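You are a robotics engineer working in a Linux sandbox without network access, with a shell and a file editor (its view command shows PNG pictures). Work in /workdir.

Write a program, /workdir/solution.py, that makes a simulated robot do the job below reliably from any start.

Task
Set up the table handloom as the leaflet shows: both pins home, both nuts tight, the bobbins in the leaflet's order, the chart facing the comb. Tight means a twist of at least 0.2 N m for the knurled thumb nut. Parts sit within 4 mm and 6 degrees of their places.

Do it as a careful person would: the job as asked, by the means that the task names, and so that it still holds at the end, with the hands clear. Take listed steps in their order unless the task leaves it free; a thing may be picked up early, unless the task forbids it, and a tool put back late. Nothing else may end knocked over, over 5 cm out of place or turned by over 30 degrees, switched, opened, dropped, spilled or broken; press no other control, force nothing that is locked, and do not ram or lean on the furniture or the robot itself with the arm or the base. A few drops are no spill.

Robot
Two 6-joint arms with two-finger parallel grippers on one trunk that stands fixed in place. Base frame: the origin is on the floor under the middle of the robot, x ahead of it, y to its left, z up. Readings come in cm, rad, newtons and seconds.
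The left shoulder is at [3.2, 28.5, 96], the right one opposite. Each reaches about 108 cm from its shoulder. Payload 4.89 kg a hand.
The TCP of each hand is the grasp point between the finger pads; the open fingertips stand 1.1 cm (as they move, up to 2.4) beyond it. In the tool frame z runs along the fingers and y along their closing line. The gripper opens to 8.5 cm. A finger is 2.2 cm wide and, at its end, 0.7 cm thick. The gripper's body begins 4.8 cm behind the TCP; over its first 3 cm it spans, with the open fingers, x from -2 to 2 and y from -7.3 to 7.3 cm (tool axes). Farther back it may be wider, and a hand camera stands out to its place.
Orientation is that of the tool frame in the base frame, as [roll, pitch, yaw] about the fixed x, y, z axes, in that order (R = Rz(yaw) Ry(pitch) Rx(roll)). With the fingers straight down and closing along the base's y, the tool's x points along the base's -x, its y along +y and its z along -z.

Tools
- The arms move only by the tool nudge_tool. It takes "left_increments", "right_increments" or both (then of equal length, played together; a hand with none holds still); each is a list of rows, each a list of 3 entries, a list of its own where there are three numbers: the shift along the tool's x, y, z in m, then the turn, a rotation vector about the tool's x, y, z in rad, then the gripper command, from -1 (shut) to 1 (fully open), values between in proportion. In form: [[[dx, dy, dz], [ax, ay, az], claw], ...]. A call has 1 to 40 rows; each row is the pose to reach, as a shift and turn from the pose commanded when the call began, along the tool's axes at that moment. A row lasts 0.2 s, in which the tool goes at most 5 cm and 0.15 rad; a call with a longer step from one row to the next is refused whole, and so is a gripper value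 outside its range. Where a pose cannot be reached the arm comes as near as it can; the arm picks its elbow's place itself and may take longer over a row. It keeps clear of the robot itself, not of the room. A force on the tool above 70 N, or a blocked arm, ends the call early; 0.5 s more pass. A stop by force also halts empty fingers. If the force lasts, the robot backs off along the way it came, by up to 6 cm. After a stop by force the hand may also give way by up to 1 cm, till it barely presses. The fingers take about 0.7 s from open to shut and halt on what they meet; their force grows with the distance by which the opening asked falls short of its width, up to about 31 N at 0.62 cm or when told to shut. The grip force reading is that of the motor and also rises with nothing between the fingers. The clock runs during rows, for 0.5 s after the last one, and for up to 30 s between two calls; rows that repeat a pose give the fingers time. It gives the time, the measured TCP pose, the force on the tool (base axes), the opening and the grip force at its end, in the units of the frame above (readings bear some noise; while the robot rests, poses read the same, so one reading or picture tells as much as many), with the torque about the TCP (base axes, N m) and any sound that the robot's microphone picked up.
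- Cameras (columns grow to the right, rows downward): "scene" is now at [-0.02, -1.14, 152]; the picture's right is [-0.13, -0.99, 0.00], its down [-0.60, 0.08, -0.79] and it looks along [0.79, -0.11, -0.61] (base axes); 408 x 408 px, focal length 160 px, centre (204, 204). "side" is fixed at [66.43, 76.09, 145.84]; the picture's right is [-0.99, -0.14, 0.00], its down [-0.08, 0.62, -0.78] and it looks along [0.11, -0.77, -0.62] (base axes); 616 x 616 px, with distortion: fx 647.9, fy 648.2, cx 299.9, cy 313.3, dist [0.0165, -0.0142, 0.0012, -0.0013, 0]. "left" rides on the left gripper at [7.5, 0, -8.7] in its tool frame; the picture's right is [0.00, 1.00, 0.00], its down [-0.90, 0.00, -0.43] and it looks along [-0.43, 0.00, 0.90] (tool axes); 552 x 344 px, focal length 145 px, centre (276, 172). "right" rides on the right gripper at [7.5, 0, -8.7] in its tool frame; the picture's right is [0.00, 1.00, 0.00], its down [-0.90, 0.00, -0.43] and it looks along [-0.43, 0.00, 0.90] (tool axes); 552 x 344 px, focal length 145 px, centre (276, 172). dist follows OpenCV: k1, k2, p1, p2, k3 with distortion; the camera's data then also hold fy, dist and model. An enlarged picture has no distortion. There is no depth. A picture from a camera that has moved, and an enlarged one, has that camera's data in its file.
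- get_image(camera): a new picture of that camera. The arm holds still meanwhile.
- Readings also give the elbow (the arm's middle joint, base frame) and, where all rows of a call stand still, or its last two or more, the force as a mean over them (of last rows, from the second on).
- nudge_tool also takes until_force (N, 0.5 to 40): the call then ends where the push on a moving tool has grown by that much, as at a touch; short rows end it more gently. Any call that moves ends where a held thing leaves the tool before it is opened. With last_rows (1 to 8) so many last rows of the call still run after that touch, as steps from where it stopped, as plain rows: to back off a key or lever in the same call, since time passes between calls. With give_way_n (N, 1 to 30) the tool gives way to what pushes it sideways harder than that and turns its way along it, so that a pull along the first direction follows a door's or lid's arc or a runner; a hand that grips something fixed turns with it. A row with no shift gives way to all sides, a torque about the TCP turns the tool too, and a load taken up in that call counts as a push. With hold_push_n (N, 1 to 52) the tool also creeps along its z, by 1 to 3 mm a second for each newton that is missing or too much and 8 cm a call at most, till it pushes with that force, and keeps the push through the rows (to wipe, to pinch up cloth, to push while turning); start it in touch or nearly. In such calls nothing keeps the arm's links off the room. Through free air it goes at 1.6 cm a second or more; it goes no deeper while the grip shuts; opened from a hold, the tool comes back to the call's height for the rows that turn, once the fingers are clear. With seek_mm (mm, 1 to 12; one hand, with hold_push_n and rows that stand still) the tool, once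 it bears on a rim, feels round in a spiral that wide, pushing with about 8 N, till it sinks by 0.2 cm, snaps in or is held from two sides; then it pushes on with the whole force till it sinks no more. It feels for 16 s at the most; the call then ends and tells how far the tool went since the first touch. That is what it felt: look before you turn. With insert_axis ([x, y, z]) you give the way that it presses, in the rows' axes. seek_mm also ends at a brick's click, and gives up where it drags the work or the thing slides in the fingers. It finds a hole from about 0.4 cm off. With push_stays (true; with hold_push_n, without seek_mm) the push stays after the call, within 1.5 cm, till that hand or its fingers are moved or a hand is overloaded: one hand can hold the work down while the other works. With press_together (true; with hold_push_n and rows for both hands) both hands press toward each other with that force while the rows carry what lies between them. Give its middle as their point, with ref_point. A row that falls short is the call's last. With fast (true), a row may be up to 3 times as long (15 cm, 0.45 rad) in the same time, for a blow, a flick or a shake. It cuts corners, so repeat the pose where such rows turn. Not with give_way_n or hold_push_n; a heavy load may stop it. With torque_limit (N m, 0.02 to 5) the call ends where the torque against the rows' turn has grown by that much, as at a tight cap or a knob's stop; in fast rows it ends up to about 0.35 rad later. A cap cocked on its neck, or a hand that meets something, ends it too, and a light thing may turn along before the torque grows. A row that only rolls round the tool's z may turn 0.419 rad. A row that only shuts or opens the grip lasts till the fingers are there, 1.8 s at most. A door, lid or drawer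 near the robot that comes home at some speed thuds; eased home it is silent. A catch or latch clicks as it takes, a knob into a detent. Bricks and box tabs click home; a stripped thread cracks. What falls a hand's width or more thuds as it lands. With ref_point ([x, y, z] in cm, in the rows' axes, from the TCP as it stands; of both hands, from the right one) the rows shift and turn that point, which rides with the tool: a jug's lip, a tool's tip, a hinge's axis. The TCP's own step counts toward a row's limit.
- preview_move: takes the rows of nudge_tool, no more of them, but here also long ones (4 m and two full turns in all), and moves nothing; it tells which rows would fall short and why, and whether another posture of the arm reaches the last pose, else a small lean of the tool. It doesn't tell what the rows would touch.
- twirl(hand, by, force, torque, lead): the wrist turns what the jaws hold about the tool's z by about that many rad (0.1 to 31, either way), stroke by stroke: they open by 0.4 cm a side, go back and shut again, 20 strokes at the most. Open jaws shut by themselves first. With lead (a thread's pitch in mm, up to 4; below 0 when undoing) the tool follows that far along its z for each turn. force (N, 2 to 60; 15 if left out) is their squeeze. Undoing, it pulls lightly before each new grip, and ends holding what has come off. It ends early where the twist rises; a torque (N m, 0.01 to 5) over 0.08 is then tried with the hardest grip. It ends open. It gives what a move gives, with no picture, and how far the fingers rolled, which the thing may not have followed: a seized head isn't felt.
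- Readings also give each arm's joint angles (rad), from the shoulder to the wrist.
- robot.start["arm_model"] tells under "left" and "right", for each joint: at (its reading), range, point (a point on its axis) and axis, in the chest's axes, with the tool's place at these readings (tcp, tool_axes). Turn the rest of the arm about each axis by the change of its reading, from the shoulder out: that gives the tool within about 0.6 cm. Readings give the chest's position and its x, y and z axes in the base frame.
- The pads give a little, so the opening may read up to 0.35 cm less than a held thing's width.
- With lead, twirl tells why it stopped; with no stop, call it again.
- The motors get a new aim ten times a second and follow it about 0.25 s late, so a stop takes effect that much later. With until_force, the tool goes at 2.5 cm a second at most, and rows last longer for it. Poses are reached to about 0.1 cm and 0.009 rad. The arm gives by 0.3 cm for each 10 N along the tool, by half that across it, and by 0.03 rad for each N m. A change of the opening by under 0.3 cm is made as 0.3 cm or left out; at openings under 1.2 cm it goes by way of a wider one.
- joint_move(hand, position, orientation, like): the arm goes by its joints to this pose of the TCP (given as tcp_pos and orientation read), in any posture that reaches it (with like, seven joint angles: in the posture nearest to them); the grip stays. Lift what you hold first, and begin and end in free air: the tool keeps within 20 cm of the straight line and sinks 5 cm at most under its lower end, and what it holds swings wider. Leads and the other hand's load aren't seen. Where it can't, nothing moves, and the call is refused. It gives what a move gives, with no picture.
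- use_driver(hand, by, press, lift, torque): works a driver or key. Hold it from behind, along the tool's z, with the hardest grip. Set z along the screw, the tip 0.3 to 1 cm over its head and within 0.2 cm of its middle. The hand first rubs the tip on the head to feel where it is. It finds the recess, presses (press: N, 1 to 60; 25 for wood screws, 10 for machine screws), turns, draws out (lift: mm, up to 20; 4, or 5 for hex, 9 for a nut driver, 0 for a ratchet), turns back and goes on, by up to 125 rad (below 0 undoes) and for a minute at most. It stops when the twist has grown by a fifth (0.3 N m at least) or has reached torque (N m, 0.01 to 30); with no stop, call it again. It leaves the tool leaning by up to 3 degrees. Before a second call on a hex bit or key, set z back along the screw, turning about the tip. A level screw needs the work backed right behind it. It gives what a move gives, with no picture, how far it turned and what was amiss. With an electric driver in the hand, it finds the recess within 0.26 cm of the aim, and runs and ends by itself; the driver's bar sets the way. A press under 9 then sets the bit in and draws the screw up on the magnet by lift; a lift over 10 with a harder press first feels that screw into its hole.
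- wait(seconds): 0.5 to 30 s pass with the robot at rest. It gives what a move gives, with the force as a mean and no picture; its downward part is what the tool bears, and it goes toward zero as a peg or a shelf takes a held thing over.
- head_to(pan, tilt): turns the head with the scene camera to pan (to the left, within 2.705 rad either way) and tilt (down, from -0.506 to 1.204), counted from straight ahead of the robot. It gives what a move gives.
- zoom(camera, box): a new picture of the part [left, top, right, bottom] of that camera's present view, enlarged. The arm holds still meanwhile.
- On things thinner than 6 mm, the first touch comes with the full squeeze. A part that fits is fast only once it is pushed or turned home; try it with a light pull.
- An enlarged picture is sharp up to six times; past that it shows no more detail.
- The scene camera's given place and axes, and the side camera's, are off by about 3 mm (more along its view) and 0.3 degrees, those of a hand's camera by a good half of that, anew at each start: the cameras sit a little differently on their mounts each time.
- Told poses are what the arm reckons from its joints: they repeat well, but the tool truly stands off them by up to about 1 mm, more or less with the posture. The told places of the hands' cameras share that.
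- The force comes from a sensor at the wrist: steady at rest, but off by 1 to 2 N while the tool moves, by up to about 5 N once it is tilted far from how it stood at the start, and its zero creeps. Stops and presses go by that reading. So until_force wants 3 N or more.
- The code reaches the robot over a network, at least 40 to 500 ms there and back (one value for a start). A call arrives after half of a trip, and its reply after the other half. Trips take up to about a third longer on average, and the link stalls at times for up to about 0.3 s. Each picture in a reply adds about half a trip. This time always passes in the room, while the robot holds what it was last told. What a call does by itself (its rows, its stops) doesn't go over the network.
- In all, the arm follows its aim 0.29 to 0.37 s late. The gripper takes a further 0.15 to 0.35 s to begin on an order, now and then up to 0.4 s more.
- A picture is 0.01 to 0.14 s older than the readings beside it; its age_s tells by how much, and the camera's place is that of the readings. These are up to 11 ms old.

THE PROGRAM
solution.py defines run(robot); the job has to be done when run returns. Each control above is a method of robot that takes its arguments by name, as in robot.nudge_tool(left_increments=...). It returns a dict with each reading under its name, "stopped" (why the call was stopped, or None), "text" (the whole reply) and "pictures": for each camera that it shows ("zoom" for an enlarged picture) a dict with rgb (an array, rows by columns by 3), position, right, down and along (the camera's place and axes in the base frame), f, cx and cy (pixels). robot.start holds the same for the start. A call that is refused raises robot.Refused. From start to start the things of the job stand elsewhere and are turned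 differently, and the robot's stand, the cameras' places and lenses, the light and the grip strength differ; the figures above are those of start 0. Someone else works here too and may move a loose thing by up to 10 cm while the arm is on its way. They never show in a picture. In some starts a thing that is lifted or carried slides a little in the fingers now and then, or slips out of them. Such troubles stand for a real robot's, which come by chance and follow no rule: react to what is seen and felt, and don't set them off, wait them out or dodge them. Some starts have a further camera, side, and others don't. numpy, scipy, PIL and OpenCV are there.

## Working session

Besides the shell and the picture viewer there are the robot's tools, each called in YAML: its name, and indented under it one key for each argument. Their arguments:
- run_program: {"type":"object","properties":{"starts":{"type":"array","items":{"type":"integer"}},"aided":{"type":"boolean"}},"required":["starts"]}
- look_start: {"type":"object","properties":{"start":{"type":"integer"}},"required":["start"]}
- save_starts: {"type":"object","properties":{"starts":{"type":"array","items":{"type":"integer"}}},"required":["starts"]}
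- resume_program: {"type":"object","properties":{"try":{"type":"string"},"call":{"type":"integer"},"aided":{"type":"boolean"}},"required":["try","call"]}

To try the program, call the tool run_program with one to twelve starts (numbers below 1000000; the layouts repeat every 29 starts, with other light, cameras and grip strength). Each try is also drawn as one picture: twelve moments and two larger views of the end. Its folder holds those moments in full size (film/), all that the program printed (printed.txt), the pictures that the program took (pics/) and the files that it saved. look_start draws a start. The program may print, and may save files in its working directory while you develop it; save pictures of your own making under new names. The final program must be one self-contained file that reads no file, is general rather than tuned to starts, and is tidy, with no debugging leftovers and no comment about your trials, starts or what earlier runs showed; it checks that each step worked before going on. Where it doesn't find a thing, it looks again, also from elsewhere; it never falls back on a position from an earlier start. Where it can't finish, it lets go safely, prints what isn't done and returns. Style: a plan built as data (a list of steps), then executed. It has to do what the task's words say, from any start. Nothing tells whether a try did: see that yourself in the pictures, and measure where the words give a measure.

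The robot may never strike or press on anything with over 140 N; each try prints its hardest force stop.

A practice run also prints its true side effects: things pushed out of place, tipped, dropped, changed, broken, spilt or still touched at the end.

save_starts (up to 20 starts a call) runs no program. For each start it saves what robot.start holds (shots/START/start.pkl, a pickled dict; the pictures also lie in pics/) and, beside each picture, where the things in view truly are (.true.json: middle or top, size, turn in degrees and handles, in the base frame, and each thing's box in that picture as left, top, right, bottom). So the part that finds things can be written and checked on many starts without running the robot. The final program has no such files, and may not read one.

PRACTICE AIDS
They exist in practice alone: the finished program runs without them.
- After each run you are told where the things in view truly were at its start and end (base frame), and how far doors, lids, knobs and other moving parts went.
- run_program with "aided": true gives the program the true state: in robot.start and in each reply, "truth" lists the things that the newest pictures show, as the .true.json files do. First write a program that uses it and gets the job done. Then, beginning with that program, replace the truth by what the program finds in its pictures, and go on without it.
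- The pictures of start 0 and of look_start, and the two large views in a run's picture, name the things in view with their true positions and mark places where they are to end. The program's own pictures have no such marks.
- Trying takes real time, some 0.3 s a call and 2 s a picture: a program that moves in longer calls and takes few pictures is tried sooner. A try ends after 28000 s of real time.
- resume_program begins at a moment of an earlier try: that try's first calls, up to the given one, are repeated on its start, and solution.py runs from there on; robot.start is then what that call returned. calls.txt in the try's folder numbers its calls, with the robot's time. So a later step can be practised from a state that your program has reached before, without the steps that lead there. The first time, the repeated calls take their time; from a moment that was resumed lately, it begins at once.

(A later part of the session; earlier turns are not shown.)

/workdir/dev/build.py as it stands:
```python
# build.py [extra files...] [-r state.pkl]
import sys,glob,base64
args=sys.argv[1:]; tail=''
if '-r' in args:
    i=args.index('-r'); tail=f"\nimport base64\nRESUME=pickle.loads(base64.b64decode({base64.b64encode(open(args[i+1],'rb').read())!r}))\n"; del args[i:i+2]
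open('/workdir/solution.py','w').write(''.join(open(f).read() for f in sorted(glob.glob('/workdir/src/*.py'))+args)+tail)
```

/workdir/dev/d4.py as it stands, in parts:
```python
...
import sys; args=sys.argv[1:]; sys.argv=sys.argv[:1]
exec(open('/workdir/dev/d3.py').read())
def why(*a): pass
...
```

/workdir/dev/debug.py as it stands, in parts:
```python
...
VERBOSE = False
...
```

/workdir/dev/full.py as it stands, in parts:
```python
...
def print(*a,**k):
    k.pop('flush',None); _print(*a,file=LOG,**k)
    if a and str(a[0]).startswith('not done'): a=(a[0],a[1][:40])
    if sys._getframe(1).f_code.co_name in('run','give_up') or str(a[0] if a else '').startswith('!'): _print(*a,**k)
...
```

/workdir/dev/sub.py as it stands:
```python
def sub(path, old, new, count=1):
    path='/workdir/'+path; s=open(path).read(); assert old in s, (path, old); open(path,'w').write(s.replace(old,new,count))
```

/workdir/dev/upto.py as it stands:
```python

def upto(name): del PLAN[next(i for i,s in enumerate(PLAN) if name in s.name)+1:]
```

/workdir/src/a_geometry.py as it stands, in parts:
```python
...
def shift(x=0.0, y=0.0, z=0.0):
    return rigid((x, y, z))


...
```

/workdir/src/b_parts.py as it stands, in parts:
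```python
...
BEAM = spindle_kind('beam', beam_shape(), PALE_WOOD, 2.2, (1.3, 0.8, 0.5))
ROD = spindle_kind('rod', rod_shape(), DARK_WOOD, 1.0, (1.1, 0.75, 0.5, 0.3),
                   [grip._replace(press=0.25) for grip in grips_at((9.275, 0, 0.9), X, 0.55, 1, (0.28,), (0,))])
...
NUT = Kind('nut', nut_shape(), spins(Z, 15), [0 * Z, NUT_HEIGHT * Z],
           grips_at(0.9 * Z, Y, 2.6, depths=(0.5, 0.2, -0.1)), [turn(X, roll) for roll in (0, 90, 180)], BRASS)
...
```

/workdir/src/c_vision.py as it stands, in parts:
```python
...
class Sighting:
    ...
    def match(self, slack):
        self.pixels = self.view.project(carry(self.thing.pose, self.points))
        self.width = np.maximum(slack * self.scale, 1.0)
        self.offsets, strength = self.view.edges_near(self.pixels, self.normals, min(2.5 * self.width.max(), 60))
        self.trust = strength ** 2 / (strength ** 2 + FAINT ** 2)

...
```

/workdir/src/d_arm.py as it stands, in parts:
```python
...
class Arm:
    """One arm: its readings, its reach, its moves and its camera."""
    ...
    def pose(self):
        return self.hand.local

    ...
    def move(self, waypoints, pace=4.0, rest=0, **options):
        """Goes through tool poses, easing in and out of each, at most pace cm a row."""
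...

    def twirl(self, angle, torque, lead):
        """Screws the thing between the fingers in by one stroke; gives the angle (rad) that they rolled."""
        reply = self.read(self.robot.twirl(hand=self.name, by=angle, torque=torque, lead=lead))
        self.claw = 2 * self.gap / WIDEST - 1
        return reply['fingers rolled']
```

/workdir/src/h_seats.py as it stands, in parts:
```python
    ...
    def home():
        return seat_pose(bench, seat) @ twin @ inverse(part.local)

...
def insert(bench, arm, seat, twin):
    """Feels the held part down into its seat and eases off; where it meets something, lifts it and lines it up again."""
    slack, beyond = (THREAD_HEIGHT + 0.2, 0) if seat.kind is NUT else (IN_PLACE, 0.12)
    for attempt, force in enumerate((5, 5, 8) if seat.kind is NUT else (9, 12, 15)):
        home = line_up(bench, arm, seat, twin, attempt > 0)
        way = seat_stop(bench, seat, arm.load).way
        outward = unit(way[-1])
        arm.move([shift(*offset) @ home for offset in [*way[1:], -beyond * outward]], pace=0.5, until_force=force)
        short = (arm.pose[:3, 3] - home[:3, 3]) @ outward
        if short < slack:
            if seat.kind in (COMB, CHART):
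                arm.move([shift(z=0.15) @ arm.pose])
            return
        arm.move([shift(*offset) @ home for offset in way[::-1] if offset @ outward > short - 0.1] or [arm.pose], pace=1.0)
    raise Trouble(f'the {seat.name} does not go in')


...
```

```bash
cd /workdir && python3 -c "
import cv2,numpy as np
a=cv2.imread('runs/028_start340/fit33.jpg'.replace('fit33','fit033')); print(a.shape); cv2.imwrite('v/a.jpg',a)"; dev/L 028_start340 "== put the chart in place call 269" 40 190 | grep -v "> find_in\|> close_in\|> line_up\|find_in_hand" | head -22
```

```text
(408, 1521, 3)
== put the chart in place call 269 t365.8 cpu77
  fit39 base 0.65/6.3 d[ 0.   -0.03  0.08][-0.  -0.1  0.1]; chart 0.63/5.2 d[-0.03  0.03 -0.17][-3.6  0.1 -0.1]
  fit40 base 0.71/6.3 d[-0.   -0.11  0.03][-0.1 -0.  -0. ]; chart 0.84/5.4 d[ 0.01 -0.09  0.01][-0.5 -0.   0. ]
  t386.7 left -> [ 84.55 -12.38  85.63][180.   22.3  87.8] err[-0.01 -0.01  1.6 ] F[-1.5, -0.8, 0.3] gap0.4 stopped in row 14 (left hand): the force on the tool changed by as much as was ask
  fit41 base 0.72/6.3 d[ 0.01  0.   -0.02][ 0.  0. -0.]; chart 0.85/5.4 d[-0.01  0.01 -0.04][-0. -0. -0.]
  t394.2 left -> [ 84.57 -12.39  85.65][-180.    22.3   87.8] err[-0.01  0.05  1.63] F[-1.4, -1.2, 0.3] gap0.4 stopped in row 14 (left hand): the force on the tool changed by as much as was 
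  fit42 base 0.72/6.3 d[-0.02 -0.02 -0.01][-0.  0.  0.]; chart 0.84/5.4 d[0.02 0.01 0.02][-0.   0.   0.1]
  t401.6 left -> [ 84.54 -12.42  85.62][180.   22.3  87.7] err[0.06 0.03 1.66] F[-1.2, -1.0, 0.0] gap0.4 stopped in row 15 (left hand): the force on the tool changed by as much as was asked;
put the chart in place: the chart does not go in
== find the parts and read the leaflet call 291 t403.5 cpu82
== put the chart in place call 307 t413.9 cpu83
 > lay_down t413.9 left
 > set_down t413.9 left
  t430.7 left -> [82.74 23.99 84.4 ][-179.6   22.1   89.7] err[ 0.02 -0.    1.32] F[-1.6, -0.7, -1.0] gap0.4 stopped in row 8 (left hand): the force on the tool changed by as much as was ask
 > hand_over t432.0 left
 > lay_down t432.0 left
 > set_down t432.0 left
  t443.7 left -> [82.74 23.99 84.4 ][-179.6   22.1   89.7] err[0.02 0.01 0.33] F[-1.3, -0.9, 0.9] gap0.4 stopped in row 10 (left hand): the force on the tool changed by as much as was asked;
  fit43 chart 0.65/1.2 d[0.06 0.46 0.22][ 1.6 -0.4  0.9]
  t456.6 left -> [82.79 24.65 83.57][-180.    28.3   89. ] err[-0.   -0.02  0.01] F[-1.2, -1.1, -0.4] gap1.8 
  pic44
  weight chart 0.2
```

View /workdir/v/a.jpg

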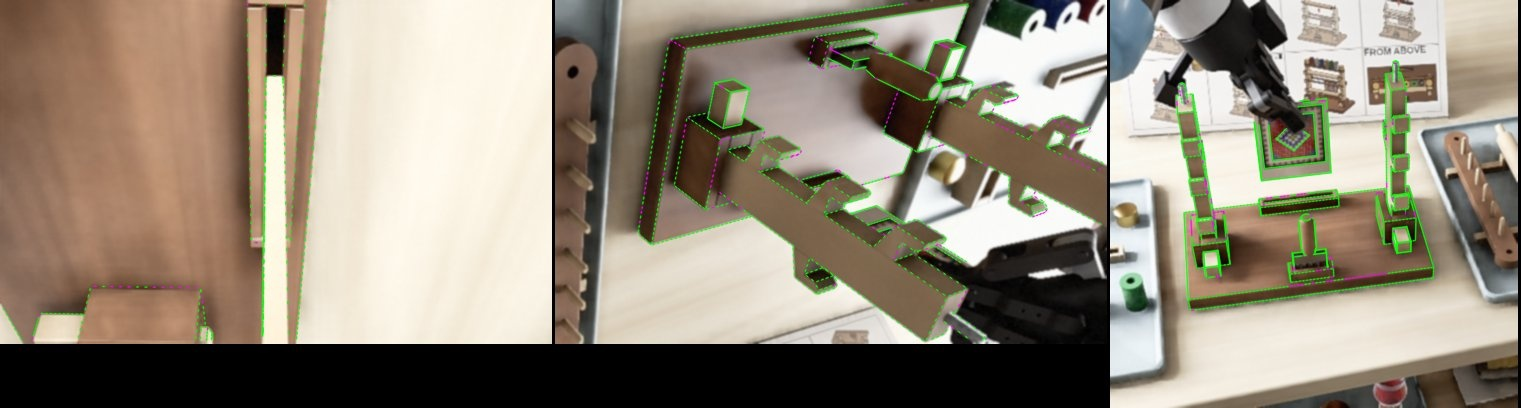

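```bash
cd /workdir && cat > dev/st.py <<'EOF'
import sys,glob,re,collections
tot=collections.Counter()
for f in sorted(glob.glob('/workdir/runs/*/log.txt')):
    run=f.split('/')[-2]
    if run[:3] not in sys.argv[1:]: continue
    step=None; out=collections.OrderedDict(); lu=False
    for l in open(f):
        if l.startswith('== '): step=l[3:].split(' call')[0].replace('put the ','').replace(' in place',''); lu=False
        if l.startswith(' > line_up'): lu=True
        m=re.match(r'  t[\d.]+ \w+ -> .*err\[(.*?)\]',l)
        if m and lu and 'pin' not in step:
            lu=False; out.setdefault(step,[]).append(float(m[1].split()[2]))
    bad={k:v for k,v in out.items() if len(v)>1}
    for k,v in out.items(): tot[k.split()[-1] if 'bobbin' not in k else 'bobbin',len(v)>1]+=1
    if bad: print(run,{k:v[:10] for k,v in bad.items()})
print(sorted(tot.items()))
EOF
python3 dev/st.py 022 028
```

```text
022_start304 {'right upright': [0.74, 0.2]}
022_start305 {'chart': [1.53, 0.15]}
022_start306 {'chart': [0.18, 0.22]}
022_start309 {'right upright': [3.26, 3.19, 0.14]}
022_start312 {'left upright': [3.29, 0.17]}
022_start316 {'left upright': [3.39, 0.23]}
028_start318 {'left upright': [3.33, 0.24]}
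028_start321 {'left upright': [3.22, 0.22]}
028_start323 {'left upright': [3.23, 0.21]}
028_start324 {'right nut': [1.31, 1.32, 1.32, 1.36, 1.32, 1.3, 1.32, 1.32, 1.32, 1.27]}
028_start325 {'head rail': [0.49, 0.5, 0.49, 0.21]}
028_start340 {'left upright': [3.33, 3.29, 0.24], 'chart': [1.69, 2.03, 1.6, 1.65, 1.63, 1.66, 1.6, 1.63, 1.66, 1.62]}
028_start342 {'left upright': [3.26, 0.2]}
[(('beam', False), 41), (('bobbin', False), 108), (('chart', False), 20), (('chart', True), 3), (('comb', False), 23), (('nut', False), 38), (('nut', True), 1), (('rail', False), 19), (('rail', True), 1), (('rod', False), 41), (('upright', False), 39), (('upright', True), 9)]
```

```bash
cd /workdir && cat > /tmp/e.py <<'EOF'
import sys; sys.path.insert(0,'/workdir/dev')
from sub import sub
sub('src/d_arm.py','''    def twirl(self, angle, torque, lead):''','''    def seek(self, way):
        """Presses the held part lightly along a way and feels round with it till it sinks into an opening."""
        self.move([self.pose], rest=1, hold_push_n=9, seek_mm=4, insert_axis=(way @ self.pose[:3, :3]).tolist())

    def twirl(self, angle, torque, lead):''')
sub('src/h_seats.py','''    """Feels the held part down into its seat and eases off; where it meets something, lifts it and lines it up again."""
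    slack, beyond''','''    """Feels the held part down into its seat and eases off; where it meets something, lifts it and lines it up again.

    If it comes down on the rim of its seat once more, it feels round there for the opening."""
    def shortfall():
        return (arm.pose[:3, 3] - home[:3, 3]) @ outward

    slack, beyond''')
sub('src/h_seats.py','''        short = (arm.pose[:3, 3] - home[:3, 3]) @ outward
        if short < slack:
''','''        if attempt and seat.kind not in (BEAM, ROD, NUT) and abs(shortfall() - way[-1] @ outward + 0.2) < 0.6:
            arm.seek(-outward)
        if (short := shortfall()) < slack:
''')
EOF
python3 /tmp/e.py; cat > dev/x.py <<'EOF'
upto('chart'); VERBOSE=False
_sk=Arm.seek
def _s2(self,way):
    p=self.pose.copy(); r=self.move([self.pose], rest=1, hold_push_n=9, seek_mm=4, insert_axis=(way @ self.pose[:3, :3]).tolist()); print('! seek',self.pose[:3,3]-p[:3,3],r['text'][:500])
Arm.seek=_s2
EOF
python3 dev/build.py dev/debug.py dev/full.py dev/upto.py dev/x.py -r runs/028_start340/state_189.pkl; head -5 runs/028_start340/calls.txt; grep -n "^189\|^190" runs/028_start340/calls.txt
```

```text
1 0.1 s zoom
2 3.1 s nudge_tool
3 3.2 s zoom
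4 3.4 s zoom
5 6.3 s nudge_tool
189:189 261.9 s zoom
190:190 270.1 s nudge_tool
```

resume_program:
  try: "028_start340"
  call: 189

```text
start 340: the program ran to its end; ended at 298 s after 25 calls; force stops 0; side effects: none; picture: runs/029_start340/film.png
truly, at the start (base frame, cm): loom base middle [88.7, -12.4, 76.6], turned -92.0 degrees; locking pin middle [68.7, 25.1, 75.4], turned -2.0 degrees; loom upright middle [90.9, 13.4, 85.7], turned -92.0 degrees; locking pin middle [68.3, 11.6, 75.4], turned -2.0 degrees; loom upright middle [91.3, 26.4, 85.7], turned -92.0 degrees; warp beam middle [80.6, -39.4, 76.7], turned -1.0 degrees; warp beam middle [80.5, -44.4, 76.7], turned -1.0 degrees; head rail middle [80.7, -33.4, 77.4], turned -1.0 degrees; heddle rod middle [78.7, -54.6, 76.1], turned -4.0 degrees; red wool bobbin middle [74.8, 16.2, 76.4], turned -92.0 degrees; blue wool bobbin middle [74.6, 11.8, 76.4], turned -92.0 degrees; yellow wool bobbin middle [75.0, 25.0, 76.4], turned -92.0 degrees; cream wool bobbin middle [75.2, 29.4, 76.4], turned -92.0 degrees; green wool bobbin middle [74.5, 7.4, 76.4], turned -92.0 degrees; black wool bobbin middle [74.9, 20.6, 76.4], turned -92.0 degrees; carpet chart middle [82.7, 24.2, 79.6], turned -92.0 degrees
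truly, at the end (base frame, cm): loom base middle [78.8, -11.8, 76.6], turned -94.0 degrees; locking pin middle [77.2, -22.2, 77.3], turned -94.0 degrees; loom upright middle [79.5, -1.4, 86.9], turned -94.0 degrees; locking pin middle [78.6, -1.3, 77.3], turned -94.0 degrees; loom upright middle [78.1, -22.3, 86.9], turned -94.0 degrees; warp beam middle [80.6, -39.4, 76.7], turned -1.0 degrees; warp beam middle [80.5, -44.4, 76.7], turned -1.0 degrees; head rail middle [80.7, -33.4, 77.4], turned -1.0 degrees; heddle rod middle [78.7, -54.6, 76.1], turned -4.0 degrees; red wool bobbin middle [74.8, 16.2, 76.4], turned -92.0 degrees; blue wool bobbin middle [74.6, 11.8, 76.4], turned -92.0 degrees; yellow wool bobbin middle [75.0, 25.0, 76.4], turned -92.0 degrees; cream wool bobbin middle [75.2, 29.4, 76.4], turned -92.0 degrees; green wool bobbin middle [74.5, 7.4, 76.4], turned -92.0 degrees; black wool bobbin middle [74.9, 20.6, 76.4], turned -92.0 degrees; carpet chart middle [84.5, -12.2, 80.8], turned -93.0 degrees
the loom is set up
end call 25 t297.1 cpu5
```

```bash
cd /workdir && dev/L 029_start340 "== put the chart" 30 190; grep -h "^! lost\|base" runs/028_start340/log.txt | grep -v "  fit\|stock" | head -12 | cut -c1-200
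```

```text
== put the chart in place call 3 t261.9 cpu1
 > close_in t261.9 left
  fit1 chart 0.74/1.2 d[ 0.03 -0.11  0.02][-0.1  0.2 -0. ]
  t276.2 left -> [82.79 24.3  83.35][-180.    30.    88.3] err[-0.04 -0.04  0.02] F[-1.0, -1.4, -0.5] gap1.84 
 > find_in_hand t280.4 left
  find_in_hand chart None support 0.74 moved [ 0.03  0.08 -0.01] 0.8deg [0.74 0.73 0.74 0.54 0.49 0.51 0.46]
  pic2
  weight chart 0.6
 > line_up t280.4 left chart
  fit3 base 0.66/6.4 d[-0.04 -0.05  0.03][-0.1 -0.1  0. ]; chart 0.85/5.2 d[-0.01 -0.04  0.06][-0.1  0.1 -0.2]
 > find_in_hand t287.2 left
  find_in_hand chart None support 0.84 moved [-0.01  0.    0.01] 0.2deg [0.84 0.85 0.85 0.55 0.5  0.52 0.46]
  t292.0 left -> [ 84.53 -12.12  84.31][179.9  29.9  87.5] err[-0.07  0.01  0.23] F[-3.3, -0.5, 3.1] gap0.4 
  fit4 base 0.66/7.0 d[ 0.   -0.1  -0.01][ 0.  -0.  -0.1]; chart 0.80/5.1 d[ 0.05 -0.13 -0.07][0.1 0.4 0.6]
  is_seated chart True support 0.79 moved [ 0.    0.   -0.02] 0.0deg [0.8  0.79 0.61 0.57 0.54 0.46 0.58]
the loom is set up
end call 25 t297.1 cpu5
== stand the base within reach call 35 t42.7 cpu38
 > slide t42.7 base
stand the base within reach: the base is not where it was
! lost base 0.15/7.2 at [ 88.63 -12.26  76.59]
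! lost rod 0.47/6.3 at [ 95.   -39.6   74.44]
! lost nut 0.73/2.8 at [88.2   7.5  78.57]
! lost rod 0.45/0.4 at [95.01 18.03 74.67]
! lost rod 0.33/3.7 at [ 83.28 -55.45  74.89]
! lost rod 0.55/0.6 at [94.68 18.23 74.74]
! lost rod 0.47/1.6 at [ 86.84 -41.12  74.71]
! lost rod 0.13/0.4 at [95.17 18.26 74.9 ]
```

```bash
cd /workdir && cat >> dev/x.py <<'EOF'
_lu=line_up
def line_up(*a): return shift(0.25,0.1,0)@_lu(*a)
EOF
python3 dev/build.py dev/debug.py dev/full.py dev/upto.py dev/x.py -r runs/028_start340/state_189.pkl
```

```text
(no output)
```

resume_program:
  try: "028_start340"
  call: 189

```text
start 340: the program ran to its end; ended at 341 s after 46 calls; force stops 0; side effects: none; picture: runs/030_start340/film.png
truly, at the start (base frame, cm): loom base middle [88.7, -12.4, 76.6], turned -92.0 degrees; locking pin middle [68.7, 25.1, 75.4], turned -2.0 degrees; loom upright middle [90.9, 13.4, 85.7], turned -92.0 degrees; locking pin middle [68.3, 11.6, 75.4], turned -2.0 degrees; loom upright middle [91.3, 26.4, 85.7], turned -92.0 degrees; warp beam middle [80.6, -39.4, 76.7], turned -1.0 degrees; warp beam middle [80.5, -44.4, 76.7], turned -1.0 degrees; head rail middle [80.7, -33.4, 77.4], turned -1.0 degrees; heddle rod middle [78.7, -54.6, 76.1], turned -4.0 degrees; red wool bobbin middle [74.8, 16.2, 76.4], turned -92.0 degrees; blue wool bobbin middle [74.6, 11.8, 76.4], turned -92.0 degrees; yellow wool bobbin middle [75.0, 25.0, 76.4], turned -92.0 degrees; cream wool bobbin middle [75.2, 29.4, 76.4], turned -92.0 degrees; green wool bobbin middle [74.5, 7.4, 76.4], turned -92.0 degrees; black wool bobbin middle [74.9, 20.6, 76.4], turned -92.0 degrees; carpet chart middle [82.7, 24.2, 79.6], turned -92.0 degrees
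truly, at the end (base frame, cm): loom base middle [78.8, -11.8, 76.6], turned -94.0 degrees; locking pin middle [77.2, -22.2, 77.3], turned -94.0 degrees; loom upright middle [79.5, -1.4, 86.9], turned -94.0 degrees; locking pin middle [78.6, -1.3, 77.3], turned -94.0 degrees; loom upright middle [78.1, -22.3, 86.9], turned -94.0 degrees; warp beam middle [80.6, -39.4, 76.7], turned -1.0 degrees; warp beam middle [80.5, -44.4, 76.7], turned -1.0 degrees; head rail middle [80.7, -33.4, 77.4], turned -1.0 degrees; heddle rod middle [78.7, -54.6, 76.1], turned -4.0 degrees; red wool bobbin middle [74.8, 16.2, 76.4], turned -92.0 degrees; blue wool bobbin middle [74.6, 11.8, 76.4], turned -92.0 degrees; yellow wool bobbin middle [75.0, 25.0, 76.4], turned -92.0 degrees; cream wool bobbin middle [75.2, 29.4, 76.4], turned -92.0 degrees; green wool bobbin middle [74.5, 7.4, 76.4], turned -92.0 degrees; black wool bobbin middle [74.9, 20.6, 76.4], turned -92.0 degrees; carpet chart middle [84.5, -12.2, 80.8], turned -94.0 degrees
! seek [-0.27 -0.07 -1.38] time_s: 310.4
left_tcp_pos: [84.58, -12.15, 84.54]
left_orientation: [-3.131, 0.518, 1.504]
left_contact_force: [-1.3, -1.4, -0.2]
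left_mean force: [-1.26, -1.81, 6.24]
left_wrist_torque: [0.12, -0.14, 0.08]
left_finger_gap: 0.4
left_finger_force: 38.0
left_joint angles: [0.339, 1.251, 0.0, 0.452, 1.843, 1.07, -1.265]
left_elbow: [43.79, 27.91, 109.29]
right_tcp_pos: [61.82, -51.75, 105.96]
right_orientation: [2.604, 0.23, 3.011]
right_contact_force: [-0.7, -0.2, -0.4]
right_mean force: [-1.03, 
the loom is set up
end call 46 t340.4 cpu8
```

```bash
cd /workdir && dev/L 030_start340 "line_up" 50 330 | grep -v "^left_\|^right_\|> find_in\|find_in_hand"
```

```text
 > line_up t280.9 left chart
  fit3 base 0.66/6.4 d[-0.02 -0.02  0.02][-0.1 -0.1  0. ]; chart 0.85/5.2 d[-0.01 -0.01  0.01][-0.2  0.  -0.2]
  t292.0 left -> [ 84.82 -12.08  84.3 ][180.   29.7  87.6] err[0.04 0.04 1.64] F[-1.4, -0.9, 0.2] gap0.4 stopped in row 15 (left hand): the force on the tool changed by as much as was asked; the commanded pose now lies on the row's line, as far along as the tool got
 > line_up t293.9 left chart
  fit4 base 0.66/6.4 d[-0.   -0.03  0.  ][-0. -0.  0.]; chart 0.85/5.2 d[ 0.02 -0.02  0.05][-0. -0. -0.]
  t301.1 left -> [ 84.8  -12.08  84.25][180.   29.7  87.6] err[ 0.05 -0.    1.67] F[-1.0, -1.8, -0.1] gap0.4 stopped in row 15 (left hand): the force on the tool changed by as much as was asked; the commanded pose now lies on the row's line, as far along as the tool got
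  t310.4 left -> [ 84.85 -12.08  85.92][180.   29.9  87.7] err[-0.27 -0.07 -1.38] F[-1.3, -1.4, -0.2] gap0.4 stopped in row 2 (left hand): it sank and bears again, or is held from two sides; the commanded pose is now the measured one
! seek [-0.27 -0.07 -1.38] time_s: 310.4
  fit5 base 0.63/7.0 d[ 0.02 -0.1  -0.02][ 0.   0.  -0.1]; chart 0.57/4.7 d[ 0.19 -0.16 -0.61][ 0.1 -2.2 -3.2]
  is_seated chart True support 0.77 moved [-0.56  0.07  0.36] 6.0deg [0.57 0.51 0.47 0.41 0.43 0.4  0.77]
  t321.6 left -> [ 84.55 -12.14  84.63][-179.4   29.7   86.2] err[ 0.01  0.03 -0.04] F[-0.9, -1.0, -0.5] gap3.2 
  fit6 base 0.65/7.0 d[-0.03 -0.   -0.03][-0. -0.  0.]; chart 0.78/5.4 d[-0.02  0.01 -0.02][ 0.  -0.1 -0. ]
  is_seated chart True support 0.77 moved [ 0.   -0.   -0.02] 0.0deg [0.78 0.53 0.48 0.45 0.42 0.4  0.77]
  t334.2 left -> [ 84.55 -12.14  84.63][-179.4   29.7   86.2] err[-0.03  0.05  0.07] F[-1.1, -1.2, -0.6] gap3.2 
  fit7 base 0.65/7.0 d[0.03 0.01 0.03][ 0.   0.1 -0. ]; chart 0.61/5.0 d[0.15 0.01 0.  ][0.1 1.7 0. ]
  is_seated chart True support 0.80 moved [ 0.16 -0.03  0.01] 3.4deg [0.62 0.8  0.6  0.59 0.55 0.45 0.53]
the loom is set up
end call 46 t340.4 cpu8
```

```bash
cd /workdir && cat > /tmp/e.py <<'EOF'
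import sys; sys.path.insert(0,'/workdir/dev')
from sub import sub
sub('src/h_seats.py','''            arm.seek(-outward)
''','''            arm.seek(-outward)
            arm.move([shift(*-(shortfall() + beyond) * outward) @ arm.pose], pace=0.5, until_force=force)
''')
EOF
python3 /tmp/e.py; export OMP_NUM_THREADS=1; timeout 500 python3 dev/dry.py 0 21 2>&1 | cut -c1-250 | tail -5; python3 dev/build.py dev/debug.py dev/full.py
```

```text
== 0   lay_down left True; robot 1078.9 cpu 53
== 21   draw_base_near [ 1.23 -6.46  0.  ][ 0.  0. 12.] False;  lay_down left True;  lay_down left True; robot 1112.8 cpu 48
```

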